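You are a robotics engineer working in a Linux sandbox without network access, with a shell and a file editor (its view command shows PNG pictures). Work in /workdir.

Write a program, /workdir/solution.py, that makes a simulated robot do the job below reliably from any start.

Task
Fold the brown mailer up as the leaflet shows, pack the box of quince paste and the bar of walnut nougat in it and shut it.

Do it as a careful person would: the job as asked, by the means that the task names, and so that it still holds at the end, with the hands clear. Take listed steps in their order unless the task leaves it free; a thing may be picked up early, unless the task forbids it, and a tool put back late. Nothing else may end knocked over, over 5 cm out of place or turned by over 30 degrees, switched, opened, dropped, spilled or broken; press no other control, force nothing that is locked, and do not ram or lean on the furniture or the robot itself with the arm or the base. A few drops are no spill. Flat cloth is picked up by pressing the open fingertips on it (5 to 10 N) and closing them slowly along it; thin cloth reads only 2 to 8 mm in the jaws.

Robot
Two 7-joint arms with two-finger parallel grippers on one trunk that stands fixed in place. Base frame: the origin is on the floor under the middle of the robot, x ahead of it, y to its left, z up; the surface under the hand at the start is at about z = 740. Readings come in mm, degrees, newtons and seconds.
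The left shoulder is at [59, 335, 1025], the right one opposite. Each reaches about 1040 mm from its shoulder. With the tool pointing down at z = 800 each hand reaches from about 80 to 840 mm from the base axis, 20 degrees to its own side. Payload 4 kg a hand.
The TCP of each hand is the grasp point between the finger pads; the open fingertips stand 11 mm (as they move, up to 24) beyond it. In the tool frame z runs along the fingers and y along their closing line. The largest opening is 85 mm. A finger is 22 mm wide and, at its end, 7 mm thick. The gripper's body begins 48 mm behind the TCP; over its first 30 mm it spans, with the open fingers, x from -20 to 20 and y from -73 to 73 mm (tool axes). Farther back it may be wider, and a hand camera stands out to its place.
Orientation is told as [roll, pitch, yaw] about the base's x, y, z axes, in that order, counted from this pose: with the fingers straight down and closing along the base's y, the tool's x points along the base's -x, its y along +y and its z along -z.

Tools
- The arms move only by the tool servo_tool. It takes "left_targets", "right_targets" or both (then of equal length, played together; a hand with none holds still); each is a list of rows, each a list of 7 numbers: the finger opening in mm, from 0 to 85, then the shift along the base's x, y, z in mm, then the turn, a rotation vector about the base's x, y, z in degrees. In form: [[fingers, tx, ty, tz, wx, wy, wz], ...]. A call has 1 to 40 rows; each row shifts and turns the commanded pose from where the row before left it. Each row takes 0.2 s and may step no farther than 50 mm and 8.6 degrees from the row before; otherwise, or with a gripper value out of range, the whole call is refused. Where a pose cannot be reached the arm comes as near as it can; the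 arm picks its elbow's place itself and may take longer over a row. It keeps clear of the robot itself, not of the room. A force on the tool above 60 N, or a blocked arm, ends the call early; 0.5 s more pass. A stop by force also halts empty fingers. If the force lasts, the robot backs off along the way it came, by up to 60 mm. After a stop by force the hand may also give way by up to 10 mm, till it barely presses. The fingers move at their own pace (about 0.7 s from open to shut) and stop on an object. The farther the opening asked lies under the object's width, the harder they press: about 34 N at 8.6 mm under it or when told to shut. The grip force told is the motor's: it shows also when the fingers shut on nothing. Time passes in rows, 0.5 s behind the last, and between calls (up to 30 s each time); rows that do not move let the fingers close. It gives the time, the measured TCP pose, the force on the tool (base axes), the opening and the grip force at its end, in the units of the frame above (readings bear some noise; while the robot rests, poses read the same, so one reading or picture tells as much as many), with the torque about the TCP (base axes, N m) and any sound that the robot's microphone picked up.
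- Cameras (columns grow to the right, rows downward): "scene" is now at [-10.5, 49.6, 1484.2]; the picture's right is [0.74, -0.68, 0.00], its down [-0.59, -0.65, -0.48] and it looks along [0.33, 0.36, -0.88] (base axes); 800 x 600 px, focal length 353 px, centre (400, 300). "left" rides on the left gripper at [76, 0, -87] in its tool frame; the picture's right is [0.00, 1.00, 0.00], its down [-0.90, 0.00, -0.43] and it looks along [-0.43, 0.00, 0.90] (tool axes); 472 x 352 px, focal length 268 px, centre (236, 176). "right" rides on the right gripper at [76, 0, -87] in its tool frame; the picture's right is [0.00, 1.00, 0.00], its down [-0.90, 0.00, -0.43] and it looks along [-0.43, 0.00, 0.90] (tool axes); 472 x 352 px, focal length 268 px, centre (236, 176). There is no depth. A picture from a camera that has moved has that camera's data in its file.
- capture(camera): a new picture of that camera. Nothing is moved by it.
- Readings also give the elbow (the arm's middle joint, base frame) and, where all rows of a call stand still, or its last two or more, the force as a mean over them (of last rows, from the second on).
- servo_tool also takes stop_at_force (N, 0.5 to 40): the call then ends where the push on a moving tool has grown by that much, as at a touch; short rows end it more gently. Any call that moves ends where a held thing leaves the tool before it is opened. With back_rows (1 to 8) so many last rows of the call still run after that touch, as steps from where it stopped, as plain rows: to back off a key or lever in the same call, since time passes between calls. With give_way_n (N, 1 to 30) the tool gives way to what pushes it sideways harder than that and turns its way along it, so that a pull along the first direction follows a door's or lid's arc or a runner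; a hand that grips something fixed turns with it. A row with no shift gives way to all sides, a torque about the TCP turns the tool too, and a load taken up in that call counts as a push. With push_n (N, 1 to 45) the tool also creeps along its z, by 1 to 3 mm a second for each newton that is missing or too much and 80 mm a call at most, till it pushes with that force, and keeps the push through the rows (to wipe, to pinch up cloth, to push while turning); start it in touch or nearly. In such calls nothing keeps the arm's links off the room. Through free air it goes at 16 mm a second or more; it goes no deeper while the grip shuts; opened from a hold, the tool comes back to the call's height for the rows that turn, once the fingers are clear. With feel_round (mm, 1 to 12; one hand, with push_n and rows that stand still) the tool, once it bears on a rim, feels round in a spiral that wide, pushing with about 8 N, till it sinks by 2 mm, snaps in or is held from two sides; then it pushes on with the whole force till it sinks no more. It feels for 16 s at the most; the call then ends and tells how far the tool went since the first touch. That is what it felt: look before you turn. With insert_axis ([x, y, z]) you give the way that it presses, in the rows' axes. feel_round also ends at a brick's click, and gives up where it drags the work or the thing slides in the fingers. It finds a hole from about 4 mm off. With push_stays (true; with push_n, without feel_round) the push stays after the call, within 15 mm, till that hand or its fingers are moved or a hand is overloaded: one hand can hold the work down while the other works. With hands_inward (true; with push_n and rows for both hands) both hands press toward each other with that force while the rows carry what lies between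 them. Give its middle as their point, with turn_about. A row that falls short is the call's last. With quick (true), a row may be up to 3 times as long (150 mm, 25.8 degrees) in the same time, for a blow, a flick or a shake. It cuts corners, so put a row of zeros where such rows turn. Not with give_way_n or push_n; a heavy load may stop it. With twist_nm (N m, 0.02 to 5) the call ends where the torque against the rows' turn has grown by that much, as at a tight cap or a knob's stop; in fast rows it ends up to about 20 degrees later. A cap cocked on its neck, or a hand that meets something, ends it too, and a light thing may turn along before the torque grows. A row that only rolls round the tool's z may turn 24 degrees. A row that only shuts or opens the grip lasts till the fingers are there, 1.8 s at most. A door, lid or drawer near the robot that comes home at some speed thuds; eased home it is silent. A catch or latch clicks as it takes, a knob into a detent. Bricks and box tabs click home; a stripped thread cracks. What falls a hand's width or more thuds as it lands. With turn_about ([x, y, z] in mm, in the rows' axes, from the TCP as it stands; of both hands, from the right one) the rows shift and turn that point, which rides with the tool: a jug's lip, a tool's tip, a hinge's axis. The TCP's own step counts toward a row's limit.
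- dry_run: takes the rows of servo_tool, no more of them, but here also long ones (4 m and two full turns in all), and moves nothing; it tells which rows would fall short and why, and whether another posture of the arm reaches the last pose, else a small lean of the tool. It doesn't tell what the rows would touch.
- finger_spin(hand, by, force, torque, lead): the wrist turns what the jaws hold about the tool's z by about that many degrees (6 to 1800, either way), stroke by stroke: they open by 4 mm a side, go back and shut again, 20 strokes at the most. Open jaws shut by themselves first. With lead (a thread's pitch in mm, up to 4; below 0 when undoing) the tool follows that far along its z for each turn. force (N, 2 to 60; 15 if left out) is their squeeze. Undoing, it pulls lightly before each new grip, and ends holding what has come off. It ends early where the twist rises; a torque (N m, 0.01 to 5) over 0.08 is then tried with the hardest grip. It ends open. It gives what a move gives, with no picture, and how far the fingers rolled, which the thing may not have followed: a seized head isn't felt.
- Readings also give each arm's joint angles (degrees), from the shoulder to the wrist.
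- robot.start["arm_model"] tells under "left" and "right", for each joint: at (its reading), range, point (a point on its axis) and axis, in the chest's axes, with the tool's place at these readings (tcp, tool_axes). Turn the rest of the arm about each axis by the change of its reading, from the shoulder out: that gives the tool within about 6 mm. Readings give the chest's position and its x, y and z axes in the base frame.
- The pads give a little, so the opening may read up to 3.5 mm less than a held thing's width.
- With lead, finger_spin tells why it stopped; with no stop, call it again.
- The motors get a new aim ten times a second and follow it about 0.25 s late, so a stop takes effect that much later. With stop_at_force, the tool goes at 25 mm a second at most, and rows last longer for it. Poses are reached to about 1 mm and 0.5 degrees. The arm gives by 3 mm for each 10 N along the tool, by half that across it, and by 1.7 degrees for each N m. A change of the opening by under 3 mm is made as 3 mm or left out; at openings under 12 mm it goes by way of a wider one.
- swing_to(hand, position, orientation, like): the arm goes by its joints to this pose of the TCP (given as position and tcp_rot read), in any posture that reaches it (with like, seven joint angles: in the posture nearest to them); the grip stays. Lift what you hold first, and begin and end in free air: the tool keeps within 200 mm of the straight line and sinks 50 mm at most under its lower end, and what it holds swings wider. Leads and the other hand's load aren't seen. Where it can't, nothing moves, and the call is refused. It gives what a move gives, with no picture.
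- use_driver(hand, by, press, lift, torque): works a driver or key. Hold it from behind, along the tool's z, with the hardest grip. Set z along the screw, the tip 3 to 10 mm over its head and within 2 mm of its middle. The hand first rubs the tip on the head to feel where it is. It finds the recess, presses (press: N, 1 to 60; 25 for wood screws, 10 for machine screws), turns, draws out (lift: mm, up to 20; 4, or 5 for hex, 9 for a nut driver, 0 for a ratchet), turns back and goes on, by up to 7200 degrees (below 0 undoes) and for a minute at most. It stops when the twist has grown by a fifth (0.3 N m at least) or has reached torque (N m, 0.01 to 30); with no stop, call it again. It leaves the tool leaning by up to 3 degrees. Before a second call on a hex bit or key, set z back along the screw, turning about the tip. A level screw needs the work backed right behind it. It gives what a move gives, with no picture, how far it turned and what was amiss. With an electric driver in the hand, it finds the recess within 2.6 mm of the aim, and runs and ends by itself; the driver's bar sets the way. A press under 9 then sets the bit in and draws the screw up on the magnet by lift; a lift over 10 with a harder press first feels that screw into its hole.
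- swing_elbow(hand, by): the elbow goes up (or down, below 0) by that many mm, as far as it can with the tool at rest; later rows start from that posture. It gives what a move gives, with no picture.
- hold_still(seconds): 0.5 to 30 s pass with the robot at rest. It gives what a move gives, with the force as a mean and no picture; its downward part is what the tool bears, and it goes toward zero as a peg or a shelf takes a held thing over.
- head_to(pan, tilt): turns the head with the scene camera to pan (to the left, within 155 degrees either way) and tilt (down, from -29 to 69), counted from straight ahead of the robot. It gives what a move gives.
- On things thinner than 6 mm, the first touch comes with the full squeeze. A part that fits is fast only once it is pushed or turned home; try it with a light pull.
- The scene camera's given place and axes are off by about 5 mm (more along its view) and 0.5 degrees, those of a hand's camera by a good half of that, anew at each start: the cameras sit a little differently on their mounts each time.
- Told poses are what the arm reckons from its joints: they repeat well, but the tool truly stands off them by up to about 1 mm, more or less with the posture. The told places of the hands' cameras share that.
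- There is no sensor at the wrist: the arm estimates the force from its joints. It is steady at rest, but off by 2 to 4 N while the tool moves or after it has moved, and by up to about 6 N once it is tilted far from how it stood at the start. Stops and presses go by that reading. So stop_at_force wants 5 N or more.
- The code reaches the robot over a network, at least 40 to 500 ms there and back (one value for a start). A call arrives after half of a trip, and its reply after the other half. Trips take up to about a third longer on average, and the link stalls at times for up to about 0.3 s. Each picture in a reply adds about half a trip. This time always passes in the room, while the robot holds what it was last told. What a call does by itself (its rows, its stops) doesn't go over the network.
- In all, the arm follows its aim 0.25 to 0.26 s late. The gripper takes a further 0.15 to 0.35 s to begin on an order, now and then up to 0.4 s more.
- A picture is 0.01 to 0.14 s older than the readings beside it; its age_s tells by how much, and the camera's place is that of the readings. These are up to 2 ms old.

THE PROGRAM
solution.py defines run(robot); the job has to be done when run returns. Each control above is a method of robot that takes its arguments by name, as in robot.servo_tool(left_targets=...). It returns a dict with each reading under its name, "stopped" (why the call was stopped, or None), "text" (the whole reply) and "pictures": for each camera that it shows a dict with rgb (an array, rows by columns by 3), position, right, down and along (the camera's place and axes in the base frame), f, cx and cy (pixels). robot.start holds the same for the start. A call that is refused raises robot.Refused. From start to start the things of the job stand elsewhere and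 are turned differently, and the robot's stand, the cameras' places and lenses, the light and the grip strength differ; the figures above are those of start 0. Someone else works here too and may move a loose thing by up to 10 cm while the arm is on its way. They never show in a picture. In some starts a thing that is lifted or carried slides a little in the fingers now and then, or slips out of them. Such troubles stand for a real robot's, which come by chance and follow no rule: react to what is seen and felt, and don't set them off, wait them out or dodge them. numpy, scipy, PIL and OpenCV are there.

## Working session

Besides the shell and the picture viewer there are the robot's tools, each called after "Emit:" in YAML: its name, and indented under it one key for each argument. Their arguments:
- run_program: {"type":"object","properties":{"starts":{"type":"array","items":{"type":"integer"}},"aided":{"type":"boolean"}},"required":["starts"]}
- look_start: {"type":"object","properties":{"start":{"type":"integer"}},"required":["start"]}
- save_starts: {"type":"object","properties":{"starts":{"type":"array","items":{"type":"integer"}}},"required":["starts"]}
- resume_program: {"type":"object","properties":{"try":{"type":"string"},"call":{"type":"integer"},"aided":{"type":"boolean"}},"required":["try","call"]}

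Start 0 reads:
clock: 0.0
left_position: [492.5, 564.7, 1024.2]
left_tcp_rot: [0.1, 0.0, -0.1]
left_force: [0.0, 0.0, 0.0]
left_wrist_torque: [0.0, 0.0, 0.0]
left_finger_gap: 85.3
left_gripper_force: 0.1
left_joint angles: [-5.6, 28.6, 38.1, 77.7, -17.4, 79.5, -136.5]
left_elbow: [263.1, 357.0, 1392.0]
right_position: [372.1, 55.3, 1058.8]
right_tcp_rot: [0.1, 0.1, 0.0]
right_force: [0.0, 0.0, 0.0]
right_wrist_torque: [0.0, 0.0, 0.0]
right_finger_gap: 85.3
right_gripper_force: 0.0
right_joint angles: [52.3, 25.8, 2.6, 70.7, -1.2, 83.6, 130.1]
right_elbow: [175.8, -188.0, 1403.9]
chest position: [0.1, 0.1, 1024.7]
chest axes: [[1.0, 0.0004, 0.0], [-0.0004, 1.0, 0.0], [0.0, 0.0, 1.0]]
head pan, tilt: [47.5, 61.2]
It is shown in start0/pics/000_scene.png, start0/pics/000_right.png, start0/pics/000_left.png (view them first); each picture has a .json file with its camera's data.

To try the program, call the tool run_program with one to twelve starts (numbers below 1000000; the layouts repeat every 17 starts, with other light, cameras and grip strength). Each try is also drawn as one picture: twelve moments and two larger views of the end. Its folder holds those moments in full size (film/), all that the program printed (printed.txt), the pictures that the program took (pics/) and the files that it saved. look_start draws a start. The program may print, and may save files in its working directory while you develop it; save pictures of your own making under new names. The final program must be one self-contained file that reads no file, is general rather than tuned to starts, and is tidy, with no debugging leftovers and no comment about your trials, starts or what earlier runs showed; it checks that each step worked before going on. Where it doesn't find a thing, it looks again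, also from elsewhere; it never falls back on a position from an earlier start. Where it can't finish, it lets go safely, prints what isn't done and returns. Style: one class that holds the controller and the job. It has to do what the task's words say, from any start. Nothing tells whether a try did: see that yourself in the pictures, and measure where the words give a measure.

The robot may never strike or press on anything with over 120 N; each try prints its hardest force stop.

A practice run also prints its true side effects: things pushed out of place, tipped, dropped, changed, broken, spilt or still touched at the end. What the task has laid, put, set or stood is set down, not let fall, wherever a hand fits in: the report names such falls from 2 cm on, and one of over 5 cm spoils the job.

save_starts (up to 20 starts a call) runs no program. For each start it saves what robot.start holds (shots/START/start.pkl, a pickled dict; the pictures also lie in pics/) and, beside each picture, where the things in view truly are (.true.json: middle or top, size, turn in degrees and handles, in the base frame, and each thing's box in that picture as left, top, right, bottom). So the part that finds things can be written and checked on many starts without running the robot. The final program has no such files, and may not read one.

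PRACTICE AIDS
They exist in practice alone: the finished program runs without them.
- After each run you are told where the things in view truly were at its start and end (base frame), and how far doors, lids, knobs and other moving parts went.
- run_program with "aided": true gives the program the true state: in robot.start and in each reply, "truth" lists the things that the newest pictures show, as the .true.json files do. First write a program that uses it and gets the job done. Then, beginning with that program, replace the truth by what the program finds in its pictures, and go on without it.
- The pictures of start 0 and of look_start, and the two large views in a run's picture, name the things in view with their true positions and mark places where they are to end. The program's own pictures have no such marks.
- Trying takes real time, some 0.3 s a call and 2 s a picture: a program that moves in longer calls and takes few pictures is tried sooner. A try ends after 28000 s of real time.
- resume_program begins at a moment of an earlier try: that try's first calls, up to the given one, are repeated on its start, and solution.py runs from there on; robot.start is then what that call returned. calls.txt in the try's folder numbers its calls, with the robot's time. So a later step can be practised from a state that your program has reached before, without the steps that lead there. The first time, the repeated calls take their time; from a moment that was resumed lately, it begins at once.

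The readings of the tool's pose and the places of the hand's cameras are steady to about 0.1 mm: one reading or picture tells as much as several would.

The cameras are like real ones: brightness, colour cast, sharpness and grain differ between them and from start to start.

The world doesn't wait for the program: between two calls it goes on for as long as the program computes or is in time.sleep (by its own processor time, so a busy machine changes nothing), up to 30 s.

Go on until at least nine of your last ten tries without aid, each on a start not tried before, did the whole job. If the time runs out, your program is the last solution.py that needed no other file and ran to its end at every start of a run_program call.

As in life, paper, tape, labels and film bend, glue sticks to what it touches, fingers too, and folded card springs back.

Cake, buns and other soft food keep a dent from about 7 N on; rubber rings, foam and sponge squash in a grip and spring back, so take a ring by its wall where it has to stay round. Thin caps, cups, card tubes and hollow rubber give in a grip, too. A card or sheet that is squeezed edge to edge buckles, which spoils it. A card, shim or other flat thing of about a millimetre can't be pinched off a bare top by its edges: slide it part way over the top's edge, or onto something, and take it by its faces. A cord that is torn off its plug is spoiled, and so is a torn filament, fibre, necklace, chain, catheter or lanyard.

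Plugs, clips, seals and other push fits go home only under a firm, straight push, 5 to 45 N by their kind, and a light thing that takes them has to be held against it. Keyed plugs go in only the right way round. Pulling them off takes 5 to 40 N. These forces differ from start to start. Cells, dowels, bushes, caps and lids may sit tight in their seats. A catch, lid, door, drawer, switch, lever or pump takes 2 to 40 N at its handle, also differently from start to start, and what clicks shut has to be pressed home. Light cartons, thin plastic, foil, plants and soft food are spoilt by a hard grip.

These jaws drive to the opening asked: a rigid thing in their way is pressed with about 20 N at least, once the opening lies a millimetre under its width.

```bash
cd /workdir; ls -laR . | head -50; cat start0/pics/*.json; nproc; free -g; python3 -V
```

```text
.:
total 16
drwxr-xr-x  4 agent agent 4096 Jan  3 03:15 .
drwxr-xr-x 22 root  root  4096 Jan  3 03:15 ..
drwxr-xr-x  2 agent agent 4096 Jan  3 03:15 pics
drwxr-xr-x  3 agent agent 4096 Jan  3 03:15 start0

./pics:
total 8
drwxr-xr-x 2 agent agent 4096 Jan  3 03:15 .
drwxr-xr-x 4 agent agent 4096 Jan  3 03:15 ..

./start0:
total 12
drwxr-xr-x 3 agent agent 4096 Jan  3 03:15 .
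drwxr-xr-x 4 agent agent 4096 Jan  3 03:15 ..
drwxr-xr-x 2 agent agent 4096 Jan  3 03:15 pics

./start0/pics:
total 1336
drwxr-xr-x 2 agent agent   4096 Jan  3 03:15 .
drwxr-xr-x 3 agent agent   4096 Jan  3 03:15 ..
-rw-r--r-- 1 agent agent    191 Jan  1  1970 000_left.json
-rw-r--r-- 1 agent agent 270342 Jan  1  1970 000_left.png
-rw-r--r-- 1 agent agent    190 Jan  1  1970 000_right.json
-rw-r--r-- 1 agent agent 219973 Jan  1  1970 000_right.png
-rw-r--r-- 1 agent agent    195 Jan  1  1970 000_scene.json
-rw-r--r-- 1 agent agent 848486 Jan  1  1970 000_scene.png
{"position": [416.8, 564.2, 1111.8], "right": [0.0031, 1.0, 0.0026], "down": [0.9027, -0.004, 0.4303], "along": [0.4303, 0.001, -0.9027], "f": 268.1, "cx": 236.0, "cy": 176.0, "age_s": 0.055}{"position": [296.1, 54.4, 1145.7], "right": [0.001, 1.0, 0.002], "down": [0.9034, -0.0018, 0.4288], "along": [0.4288, 0.0014, -0.9034], "f": 268.1, "cx": 236.0, "cy": 176.0, "age_s": 0.053}{"position": [-10.5, 49.6, 1484.2], "right": [0.7371, -0.6758, 0.0], "down": [-0.5921, -0.6459, -0.4819], "along": [0.3257, 0.3552, -0.8762], "f": 352.8, "cx": 400.0, "cy": 300.0, "age_s": 0.032}2
               total        used        free      shared  buff/cache   available
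Mem:               3           0           3           0           0           3
Swap:              0           0           0
Python 3.13.15
```

View /workdir/start0/pics/000_scene.png

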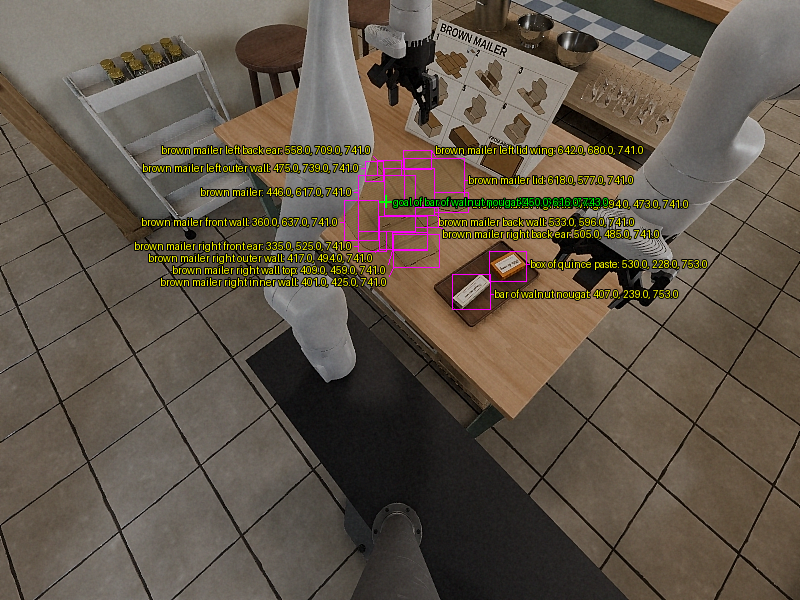

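View /workdir/start0/pics/000_right.png

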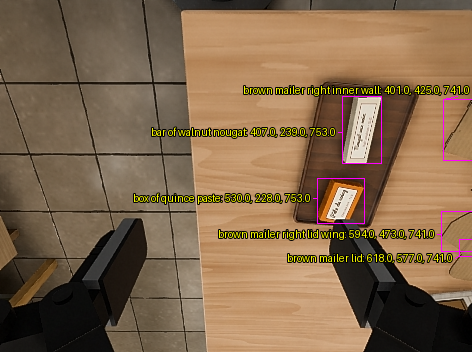

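View /workdir/start0/pics/000_left.png

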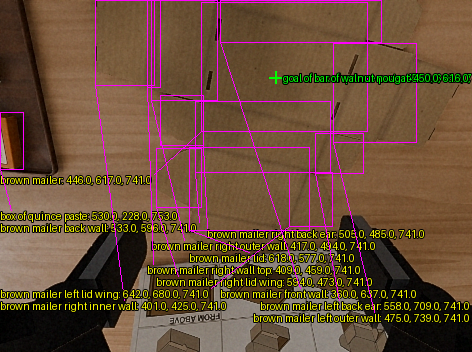

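Emit:
save_starts:
  starts: [0,1,2,3,4,5,6,7,8,9,10,11,12,13,14,15,16]

```text
shots/0: start.pkl, pics/000_scene.true.json, pics/000_right.true.json, pics/000_left.true.json
shots/1: start.pkl, pics/000_scene.true.json, pics/000_right.true.json, pics/000_left.true.json
shots/2: start.pkl, pics/000_scene.true.json, pics/000_right.true.json, pics/000_left.true.json
shots/3: start.pkl, pics/000_scene.true.json, pics/000_right.true.json, pics/000_left.true.json
shots/4: start.pkl, pics/000_scene.true.json, pics/000_right.true.json, pics/000_left.true.json
shots/5: start.pkl, pics/000_scene.true.json, pics/000_right.true.json, pics/000_left.true.json
shots/6: start.pkl, pics/000_scene.true.json, pics/000_right.true.json, pics/000_left.true.json
shots/7: start.pkl, pics/000_scene.true.json, pics/000_right.true.json, pics/000_left.true.json
shots/8: start.pkl, pics/000_scene.true.json, pics/000_right.true.json, pics/000_left.true.json
shots/9: start.pkl, pics/000_scene.true.json, pics/000_right.true.json, pics/000_left.true.json
shots/10: start.pkl, pics/000_scene.true.json, pics/000_right.true.json, pics/000_left.true.json
shots/11: start.pkl, pics/000_scene.true.json, pics/000_right.true.json, pics/000_left.true.json
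shots/12: start.pkl, pics/000_scene.true.json, pics/000_right.true.json, pics/000_left.true.json
shots/13: start.pkl, pics/000_scene.true.json, pics/000_right.true.json, pics/000_left.true.json
shots/14: start.pkl, pics/000_scene.true.json, pics/000_right.true.json, pics/000_left.true.json
shots/15: start.pkl, pics/000_scene.true.json, pics/000_right.true.json, pics/000_left.true.json
shots/16: start.pkl, pics/000_scene.true.json, pics/000_right.true.json, pics/000_left.true.json
```

```bash
cd /workdir; ls -R shots/0; cat shots/0/pics/000_scene.true.json; python3 -c "
import pickle
d=pickle.load(open('shots/0/start.pkl','rb'))
for k,v in d.items():
    if k=='pictures':
        for c,p in v.items(): print(c,{a:(b if a!='rgb' else b.shape) for a,b in p.items()})
    else: print(k,v)
"; pip list 2>/dev/null
```

```text
shots/0:
pics
start.pkl

shots/0/pics:
000_left.json
000_left.png
000_left.true.json
000_right.json
000_right.png
000_right.true.json
000_scene.json
000_scene.png
000_scene.true.json
{"time_s": 0.0, "things": [{"name": "brown mailer", "centre": [446.0, 617.0, 741.0], "size": [186.0, 113.0, 3.0], "yaw": -103.0, "tilt": 0, "foot_top_z": [740.0, 743.0], "box": [358, 175, 415, 231]}, {"name": "box of quince paste", "centre": [530.0, 228.0, 753.0], "size": [75.0, 50.0, 19.0], "yaw": 169.0, "tilt": 0, "foot_top_z": [744.0, 763.0], "box": [489, 251, 526, 281]}, {"name": "brown mailer inside", "top": [450.0, 616.0, 743.0], "size": [142.0, 86.0], "yaw": -103.0}, {"name": "bar of walnut nougat", "centre": [407.0, 239.0, 753.0], "size": [100.0, 32.0, 18.0], "yaw": 180.0, "tilt": 0, "foot_top_z": [744.0, 762.0], "box": [452, 274, 490, 309]}, {"name": "brown mailer back wall", "centre": [533.0, 596.0, 741.0], "moves": "turns", "axis": [-0.23, -0.97, 0.0], "pivot": [501.0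, 604.0, 741.0], "now": -0.0, "shut_open": [90.0, 0.0], "box": [384, 168, 434, 215]}, {"name": "brown mailer right back ear", "centre": [505.0, 485.0, 741.0], "handles": [[497.0, 467.0, 741.0]], "moves": "turns", "axis": [-0.97, 0.23, 0.0], "pivot": [513.0, 509.0, 741.0], "now": 0.0, "shut_open": [90.0, 0.0], "box": [415, 207, 438, 227]}, {"name": "brown mailer right outer wall", "centre": [417.0, 494.0, 741.0], "moves": "turns", "axis": [-0.97, 0.23, 0.0], "pivot": [425.0, 526.0, 741.0], "now": -0.0, "shut_open": [90.0, 0.0], "box": [379, 216, 427, 249]}, {"name": "brown mailer lid", "centre": [618.0, 577.0, 741.0], "moves": "turns", "axis": [-0.23, -0.97, 0.0], "pivot": [564.0, 589.0, 741.0], "now": -0.0, "shut_open": [90.0, 0.0], "box": [404, 158, 464, 205]}, {"name": "brown mailer right wall top", "centre": [409.0, 459.0, 741.0], "moves": "turns", "axis": [-0.97, 0.23, 0.0], "pivot": [410.0, 462.0, 741.0], "now": 0.0, "shut_open": [90.0, 0.0], "box": [392, 232, 427, 250]}, {"name": "brown mailer right lid wing", "centre": [594.0, 473.0, 741.0], "handles": [[599.0, 447.0, 741.0]], "moves": "turns", "axis": [-0.97, 0.23, 0.0], "pivot": [598.0, 497.0, 741.0], "now": 0.0, "shut_open": [90.0, 0.0], "box": [434, 192, 468, 212]}, {"name": "brown mailer front wall", "centre": [360.0, 637.0, 741.0], "moves": "turns", "axis": [0.23, 0.97, 0.0], "pivot": [391.0, 629.0, 741.0], "now": 0.0, "shut_open": [90.0, 0.0], "box": [344, 200, 378, 240]}, {"name": "brown mailer left back ear", "centre": [558.0, 709.0, 741.0], "handles": [[558.0, 728.0, 741.0]], "moves": "turns", "axis": [0.97, -0.23, 0.0], "pivot": [554.0, 684.0, 741.0], "now": 0.0, "shut_open": [90.0, 0.0], "box": [377, 160, 401, 175]}, {"name": "brown mailer right front ear", "centre": [335.0, 525.0, 741.0], "handles": [[334.0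, 505.0, 741.0]], "moves": "turns", "axis": [-0.97, 0.23, 0.0], "pivot": [338.0, 549.0, 741.0], "now": -0.0, "shut_open": [90.0, 0.0], "box": [358, 231, 386, 251]}, {"name": "brown mailer right inner wall", "centre": [401.0, 425.0, 741.0], "handles": [[396.0, 401.0, 741.0]], "moves": "turns", "axis": [-0.97, 0.23, 0.0], "pivot": [409.0, 456.0, 741.0], "now": 0.0, "shut_open": [90.0, 0.0], "box": [393, 234, 439, 267]}, {"name": "brown mailer left outer wall", "centre": [475.0, 739.0, 741.0], "moves": "turns", "axis": [0.97, -0.23, 0.0], "pivot": [467.0, 707.0, 741.0], "now": -0.0, "shut_open": [90.0, 0.0], "box": [365, 161, 383, 181]}, {"name": "brown mailer left lid wing", "centre": [642.0, 680.0, 741.0], "handles": [[658.0, 701.0, 741.0]], "moves": "turns", "axis": [0.97, -0.23, 0.0], "pivot": [635.0, 657.0, 741.0], "now": 0.0, "shut_open": [90.0, 0.0], "box": [403, 150, 431, 169]}]}stopped None
text clock: 0.0
left_position: [492.5, 564.7, 1024.2]
left_tcp_rot: [0.1, 0.0, -0.1]
left_force: [0.0, 0.0, 0.0]
left_wrist_torque: [0.0, 0.0, 0.0]
left_finger_gap: 85.3
left_gripper_force: 0.1
left_joint angles: [-5.6, 28.6, 38.1, 77.7, -17.4, 79.5, -136.5]
left_elbow: [263.1, 357.0, 1392.0]
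right_position: [372.1, 55.3, 1058.8]
right_tcp_rot: [0.1, 0.1, 0.0]
right_force: [0.0, 0.0, 0.0]
right_wrist_torque: [0.0, 0.0, 0.0]
right_finger_gap: 85.3
right_gripper_force: 0.0
right_joint angles: [52.3, 25.8, 2.6, 70.7, -1.2, 83.6, 130.1]
right_elbow: [175.8, -188.0, 1403.9]
chest position: [0.1, 0.1, 1024.7]
chest axes: [[1.0, 0.0004, 0.0], [-0.0004, 1.0, 0.0], [0.0, 0.0, 1.0]]
head pan, tilt: [47.5, 61.2]
clock 0.0
left_position [492.5, 564.7, 1024.2]
left_tcp_rot [0.1, 0.0, -0.1]
left_force [0.0, 0.0, 0.0]
left_wrist_torque [0.0, 0.0, 0.0]
left_finger_gap 85.3
left_gripper_force 0.1
left_joint angles [-5.6, 28.6, 38.1, 77.7, -17.4, 79.5, -136.5]
left_elbow [263.1, 357.0, 1392.0]
right_position [372.1, 55.3, 1058.8]
right_tcp_rot [0.1, 0.1, 0.0]
right_force [0.0, 0.0, 0.0]
right_wrist_torque [0.0, 0.0, 0.0]
right_finger_gap 85.3
right_gripper_force 0.0
right_joint angles [52.3, 25.8, 2.6, 70.7, -1.2, 83.6, 130.1]
right_elbow [175.8, -188.0, 1403.9]
chest position [0.1, 0.1, 1024.7]
chest axes [[1.0, 0.0004, 0.0], [-0.0004, 1.0, 0.0], [0.0, 0.0, 1.0]]
head pan, tilt [47.5, 61.2]
scene {'position': array([ -10.5,   49.6, 1484.2]), 'right': array([ 0.7371, -0.6758,  0.    ]), 'down': array([-0.5921, -0.6459, -0.4819]), 'along': array([ 0.3257,  0.3552, -0.8762]), 'f': 352.8, 'cx': 400.0, 'cy': 300.0, 'age_s': 0.032, 'rgb': (600, 800, 3)}
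right {'position': array([ 296.1,   54.4, 1145.7]), 'right': array([0.001, 1.   , 0.002]), 'down': array([ 0.9034, -0.0018,  0.4288]), 'along': array([ 0.4288,  0.0014, -0.9034]), 'f': 268.1, 'cx': 236.0, 'cy': 176.0, 'age_s': 0.053, 'rgb': (352, 472, 3)}
left {'position': array([ 416.8,  564.2, 1111.8]), 'right': array([0.0031, 1.    , 0.0026]), 'down': array([ 0.9027, -0.004 ,  0.4303]), 'along': array([ 0.4303,  0.001 , -0.9027]), 'f': 268.1, 'cx': 236.0, 'cy': 176.0, 'age_s': 0.055, 'rgb': (352, 472, 3)}
arm_model {'left': {'at': [-5.56, 28.61, 38.08, 77.66, -17.41, 79.49, -136.54], 'range': [[-175.0, 175.0], [-126.0, 126.0], [-175.0, 175.0], [2.0, 145.0], [-175.0, 175.0], [-117.0, 117.0], [-175.0, 175.0]], 'point': [[60.0, 330.0, -128.4], [59.5, 335.4, 0.0], [159.1, 351.4, 184.7], [263.3, 356.5, 367.5], [416.4, 492.5, 328.0], [492.3, 563.9, 308.8], [492.5, 564.1, 141.4]], 'axis': [[0.0, 0.0, -1.0], [-0.0968, 0.9953, 0.0], [0.4766, 0.0464, 0.8779], [-0.615, 0.7311, 0.2953], [0.7155, 0.6749, -0.1807], [-0.686, 0.7276, 0.001], [0.0005, 0.0019, -1.0]], 'slides': [False, False, False, False, False, False, False], 'tcp': [492.6, 564.4, -0.7], 'tool_axes': [[-1.0, 0.0025, -0.0005], [0.0025, 1.0, 0.0019], [0.0005, 0.0019, -1.0]]}, 'right': {'at': [52.34, 25.75, 2.61, 70.68, -1.23, 83.57, 130.13], 'range': [[-175.0, 175.0], [-126.0, 126.0], [-175.0, 175.0], [2.0, 145.0], [-175.0, 175.0], [-117.0, 117.0], [-175.0, 175.0]], 'point': [[60.0, -330.0, -128.4], [64.3, -333.3, 0.0], [125.2, -264.8, 189.5], [176.1, -188.4, 378.8], [304.8, -25.9, 355.5], [372.5, 54.6, 343.6], [372.2, 55.0, 176.2]], 'axis': [[0.0, 0.0, 1.0], [-0.7916, 0.611, 0.0], [-0.2655, -0.3439, -0.9007], [-0.7657, 0.6429, -0.0198], [-0.6407, -0.7596, 0.1116], [-0.7643, 0.6449, 0.0016], [0.0009, -0.0013, 1.0]], 'slides':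 [False, False, False, False, False, False, False], 'tcp': [372.1, 55.2, 34.1], 'tool_axes': [[-1.0, 0.0005, 0.0009], [0.0005, 1.0, 0.0013], [-0.0009, 0.0013, -1.0]]}}
```

View /workdir/shots/0/pics/000_scene.png

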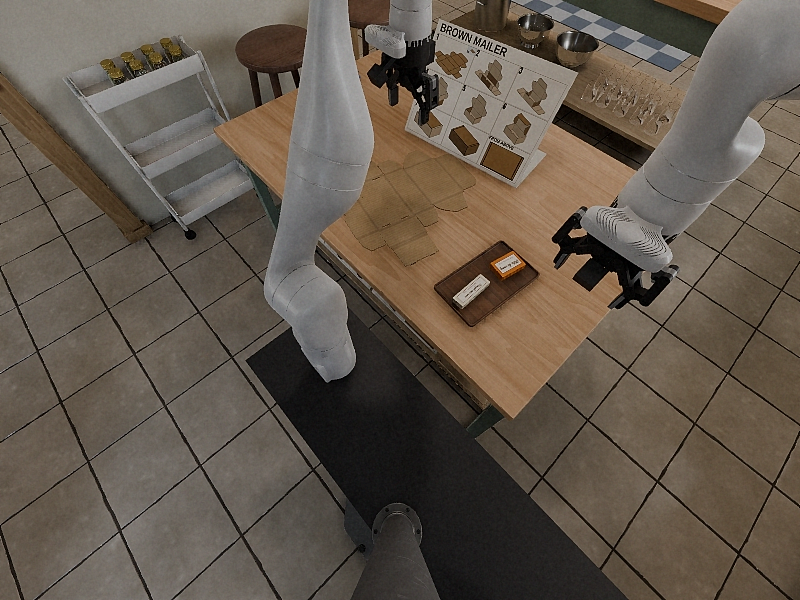

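View /workdir/shots/0/pics/000_left.png

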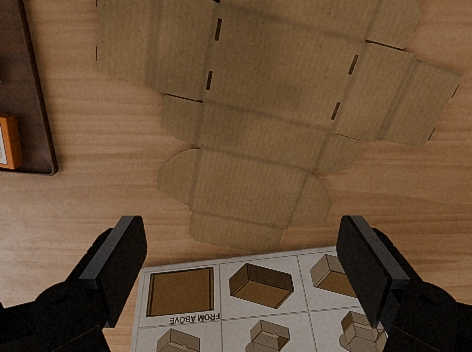

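```bash
cd /workdir; python3 -c "
import json,pickle,numpy as np
from PIL import Image
for s in range(17):
    d=pickle.load(open(f'shots/{s}/start.pkl','rb'))
    T={}
    for c in ['scene','left','right']:
        for t in json.load(open(f'shots/{s}/pics/000_{c}.true.json'))['things']: T[t['name']]=t
    print(s,d['left_position'],d['right_position'],d['head pan, tilt'], d['left_tcp_rot'],d['right_tcp_rot'])
    for n in T:
        if 'size' in T[n]: print('    ',n,T[n].get('centre',T[n].get('top')),T[n]['size'],T[n]['yaw'])
ims=[Image.open(f'shots/{s}/pics/000_scene.png') for s in range(17)]
for k in range(3):
    W=Image.new('RGB',(1800,900))
    for i,im in enumerate(ims[k*6:k*6+6]):
        W.paste(im.resize((600,450)),((i%3)*600,(i//3)*450))
    W.save(f'pics/m{k}.png')
"
```

```text
0 [492.5, 564.7, 1024.2] [372.1, 55.3, 1058.8] [47.5, 61.2] [0.1, 0.0, -0.1] [0.1, 0.1, 0.0]
     brown mailer [446.0, 617.0, 741.0] [186.0, 113.0, 3.0] -103.0
     box of quince paste [530.0, 228.0, 753.0] [75.0, 50.0, 19.0] 169.0
     brown mailer inside [450.0, 616.0, 743.0] [142.0, 86.0] -103.0
     bar of walnut nougat [407.0, 239.0, 753.0] [100.0, 32.0, 18.0] 180.0
1 [418.4, 592.1, 1071.1] [375.5, 20.7, 976.2] [31.4, 54.0] [0.0, 0.0, 0.1] [0.0, 0.0, 0.0]
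     brown mailer [425.0, 613.0, 741.0] [186.0, 113.0, 3.0] -60.0
     box of quince paste [432.0, 239.0, 753.0] [75.0, 50.0, 19.0] -55.0
     brown mailer inside [428.0, 615.0, 743.0] [142.0, 86.0] -60.0
     bar of walnut nougat [512.0, 144.0, 753.0] [100.0, 32.0, 18.0] -44.0
     walnut sweets tray [476.0, 187.0, 746.0] [140.0, 240.0, 12.0] -139.0
2 [400.4, 549.5, 998.5] [376.0, 3.8, 1013.0] [40.4, 61.0] [0.1, 0.0, 0.0] [0.1, 0.2, 0.0]
     brown mailer [419.0, 646.0, 741.0] [186.0, 113.0, 3.0] -129.0
     box of quince paste [476.0, 291.0, 753.0] [75.0, 50.0, 19.0] -85.0
     brown mailer inside [422.0, 644.0, 743.0] [142.0, 86.0] -129.0
     bar of walnut nougat [499.0, 169.0, 753.0] [100.0, 32.0, 18.0] -74.0
3 [498.3, 546.7, 974.6] [519.6, -449.2, 1067.2] [37.4, 39.8] [0.0, 0.0, 0.0] [0.0, 0.1, 0.0]
     brown mailer [519.0, 579.0, 741.0] [186.0, 113.0, 3.0] -136.0
     box of quince paste [590.0, 233.0, 753.0] [75.0, 50.0, 19.0] -72.0
     brown mailer inside [522.0, 576.0, 743.0] [142.0, 86.0] -136.0
     bar of walnut nougat [641.0, 120.0, 753.0] [100.0, 32.0, 18.0] -61.0
4 [431.3, 455.8, 1076.6] [375.8, 4.7, 1078.8] [32.6, 55.7] [0.0, 0.0, 0.0] [0.0, 0.0, 0.0]
     brown mailer [404.0, 585.0, 741.0] [186.0, 113.0, 3.0] -81.0
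     box of quince paste [480.0, 243.0, 753.0] [75.0, 50.0, 19.0] -135.0
     brown mailer inside [408.0, 585.0, 743.0] [142.0, 86.0] -81.0
     bar of walnut nougat [402.0, 147.0, 753.0] [100.0, 32.0, 18.0] -124.0
     walnut sweets tray [437.0, 190.0, 746.0] [140.0, 240.0, 12.0] 141.0
5 [476.1, 407.8, 1081.6] [374.8, -29.3, 1073.2] [12.0, 62.1] [0.0, 0.0, -0.1] [0.0, 0.0, 0.0]
     brown mailer [368.0, 281.0, 741.0] [186.0, 113.0, 3.0] -101.0
     box of quince paste [404.0, -133.0, 753.0] [75.0, 50.0, 19.0] -89.0
     brown mailer inside [372.0, 280.0, 743.0] [142.0, 86.0] -101.0
     bar of walnut nougat [418.0, -256.0, 753.0] [100.0, 32.0, 18.0] -78.0
     walnut sweets tray [412.0, -201.0, 746.0] [140.0, 240.0, 12.0] -173.0
6 [461.6, 505.0, 1057.0] [369.5, 72.3, 1013.8] [44.5, 58.7] [0.0, 0.0, 0.0] [0.0, 0.0, 0.0]
     brown mailer [498.0, 579.0, 741.0] [186.0, 113.0, 3.0] -61.0
     box of quince paste [417.0, 257.0, 753.0] [75.0, 50.0, 19.0] -15.0
     brown mailer inside [502.0, 581.0, 743.0] [142.0, 86.0] -61.0
     bar of walnut nougat [540.0, 239.0, 753.0] [100.0, 32.0, 18.0] -4.0
     walnut sweets tray [485.0, 247.0, 746.0] [140.0, 240.0, 12.0] -99.0
7 [447.0, 574.2, 1082.0] [376.0, 0.1, 1071.4] [32.8, 59.0] [0.0, 0.0, -0.1] [0.0, 0.0, 0.0]
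     brown mailer [412.0, 690.0, 741.0] [186.0, 113.0, 3.0] -69.0
     box of quince paste [399.0, 272.0, 753.0] [75.0, 50.0, 19.0] -27.0
     brown mailer inside [416.0, 691.0, 743.0] [142.0, 86.0] -69.0
     bar of walnut nougat [515.0, 228.0, 753.0] [100.0, 32.0, 18.0] -16.0
     walnut sweets tray [462.0, 248.0, 746.0] [140.0, 240.0, 12.0] -111.0
8 [475.7, 554.1, 1029.2] [376.3, 6.9, 995.3] [54.7, 44.4] [0.0, 0.0, 0.0] [0.0, 0.0, 0.1]
     brown mailer [438.0, 686.0, 741.0] [186.0, 113.0, 3.0] -93.0
     box of quince paste [569.0, 423.0, 753.0] [75.0, 50.0, 19.0] -93.0
     brown mailer inside [442.0, 686.0, 743.0] [142.0, 86.0] -93.0
     bar of walnut nougat [576.0, 299.0, 753.0] [100.0, 32.0, 18.0] -82.0
     walnut sweets tray [573.0, 355.0, 746.0] [140.0, 240.0, 12.0] -177.0
9 [402.3, 605.7, 1029.7] [375.6, 21.4, 1048.9] [44.8, 56.5] [0.1, 0.0, 0.0] [-0.1, 0.0, 0.1]
     brown mailer [444.0, 616.0, 741.0] [186.0, 113.0, 3.0] -106.0
     box of quince paste [507.0, 265.0, 753.0] [75.0, 50.0, 19.0] 169.0
     brown mailer inside [448.0, 614.0, 743.0] [142.0, 86.0] -106.0
     bar of walnut nougat [383.0, 275.0, 753.0] [100.0, 32.0, 18.0] -180.0
10 [365.5, 479.1, 983.1] [370.3, 67.3, 1071.1] [45.2, 50.1] [0.0, -0.1, 0.0] [0.1, 0.0, 0.0]
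     brown mailer [439.0, 613.0, 741.0] [186.0, 113.0, 3.0] -85.0
     box of quince paste [382.0, 183.0, 753.0] [75.0, 50.0, 19.0] 46.0
     brown mailer inside [443.0, 614.0, 743.0] [142.0, 86.0] -85.0
     bar of walnut nougat [458.0, 281.0, 753.0] [100.0, 32.0, 18.0] 57.0
     walnut sweets tray [424.0, 237.0, 746.0] [140.0, 240.0, 12.0] -38.0
11 [404.9, 529.3, 986.9] [372.1, 55.9, 1062.6] [37.9, 55.9] [0.0, 0.0, 0.1] [0.0, 0.0, 0.0]
     brown mailer [404.0, 635.0, 741.0] [186.0, 113.0, 3.0] -120.0
     box of quince paste [386.0, 152.0, 753.0] [75.0, 50.0, 19.0] 49.0
     brown mailer inside [408.0, 633.0, 743.0] [142.0, 86.0] -120.0
     bar of walnut nougat [457.0, 253.0, 753.0] [100.0, 32.0, 18.0] 60.0
12 [448.6, 569.8, 1083.3] [375.0, 26.6, 1053.4] [45.3, 55.8] [0.0, 0.0, 0.0] [0.0, 0.0, 0.1]
     brown mailer [456.0, 630.0, 741.0] [186.0, 113.0, 3.0] -111.0
     box of quince paste [409.0, 326.0, 753.0] [75.0, 50.0, 19.0] -108.0
     brown mailer inside [460.0, 628.0, 743.0] [142.0, 86.0] -111.0
     bar of walnut nougat [384.0, 205.0, 753.0] [100.0, 32.0, 18.0] -97.0
     walnut sweets tray [396.0, 260.0, 746.0] [140.0, 240.0, 12.0] 168.0
13 [485.4, 574.6, 1047.6] [520.6, -450.0, 1011.7] [42.6, 58.1] [0.0, 0.0, 0.0] [-0.1, -0.1, 0.0]
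     brown mailer [523.0, 585.0, 741.0] [186.0, 113.0, 3.0] -138.0
     box of quince paste [536.0, 168.0, 753.0] [75.0, 50.0, 19.0] 133.0
     brown mailer inside [526.0, 582.0, 743.0] [142.0, 86.0] -138.0
     bar of walnut nougat [443.0, 250.0, 753.0] [100.0, 32.0, 18.0] 144.0
14 [530.3, 557.2, 989.7] [377.0, 6.8, 978.5] [26.0, 49.9] [0.0, 0.1, 0.1] [0.0, -0.1, -0.1]
     brown mailer [428.0, 606.0, 741.0] [186.0, 113.0, 3.0] -109.0
     box of quince paste [485.0, 150.0, 753.0] [75.0, 50.0, 19.0] 71.0
     brown mailer inside [432.0, 605.0, 743.0] [142.0, 86.0] -109.0
     bar of walnut nougat [513.0, 271.0, 753.0] [100.0, 32.0, 18.0] 82.0
15 [484.4, 576.2, 1040.0] [373.5, 42.8, 1009.7] [33.5, 53.2] [0.1, -0.1, 0.0] [0.0, 0.0, 0.0]
     brown mailer [444.0, 643.0, 741.0] [186.0, 113.0, 3.0] -89.0
     box of quince paste [530.0, 296.0, 753.0] [75.0, 50.0, 19.0] -148.0
     brown mailer inside [448.0, 643.0, 743.0] [142.0, 86.0] -89.0
     bar of walnut nougat [432.0, 220.0, 753.0] [100.0, 32.0, 18.0] -137.0
     walnut sweets tray [476.0, 254.0, 746.0] [140.0, 240.0, 12.0] 128.0
16 [431.3, 586.7, 1083.5] [519.4, -449.2, 979.9] [42.0, 47.0] [0.0, 0.0, 0.0] [0.1, 0.0, 0.0]
     brown mailer [501.0, 658.0, 741.0] [186.0, 113.0, 3.0] -62.0
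     box of quince paste [529.0, 243.0, 753.0] [75.0, 50.0, 19.0] -85.0
     brown mailer inside [505.0, 660.0, 743.0] [142.0, 86.0] -62.0
     bar of walnut nougat [552.0, 121.0, 753.0] [100.0, 32.0, 18.0] -74.0
```

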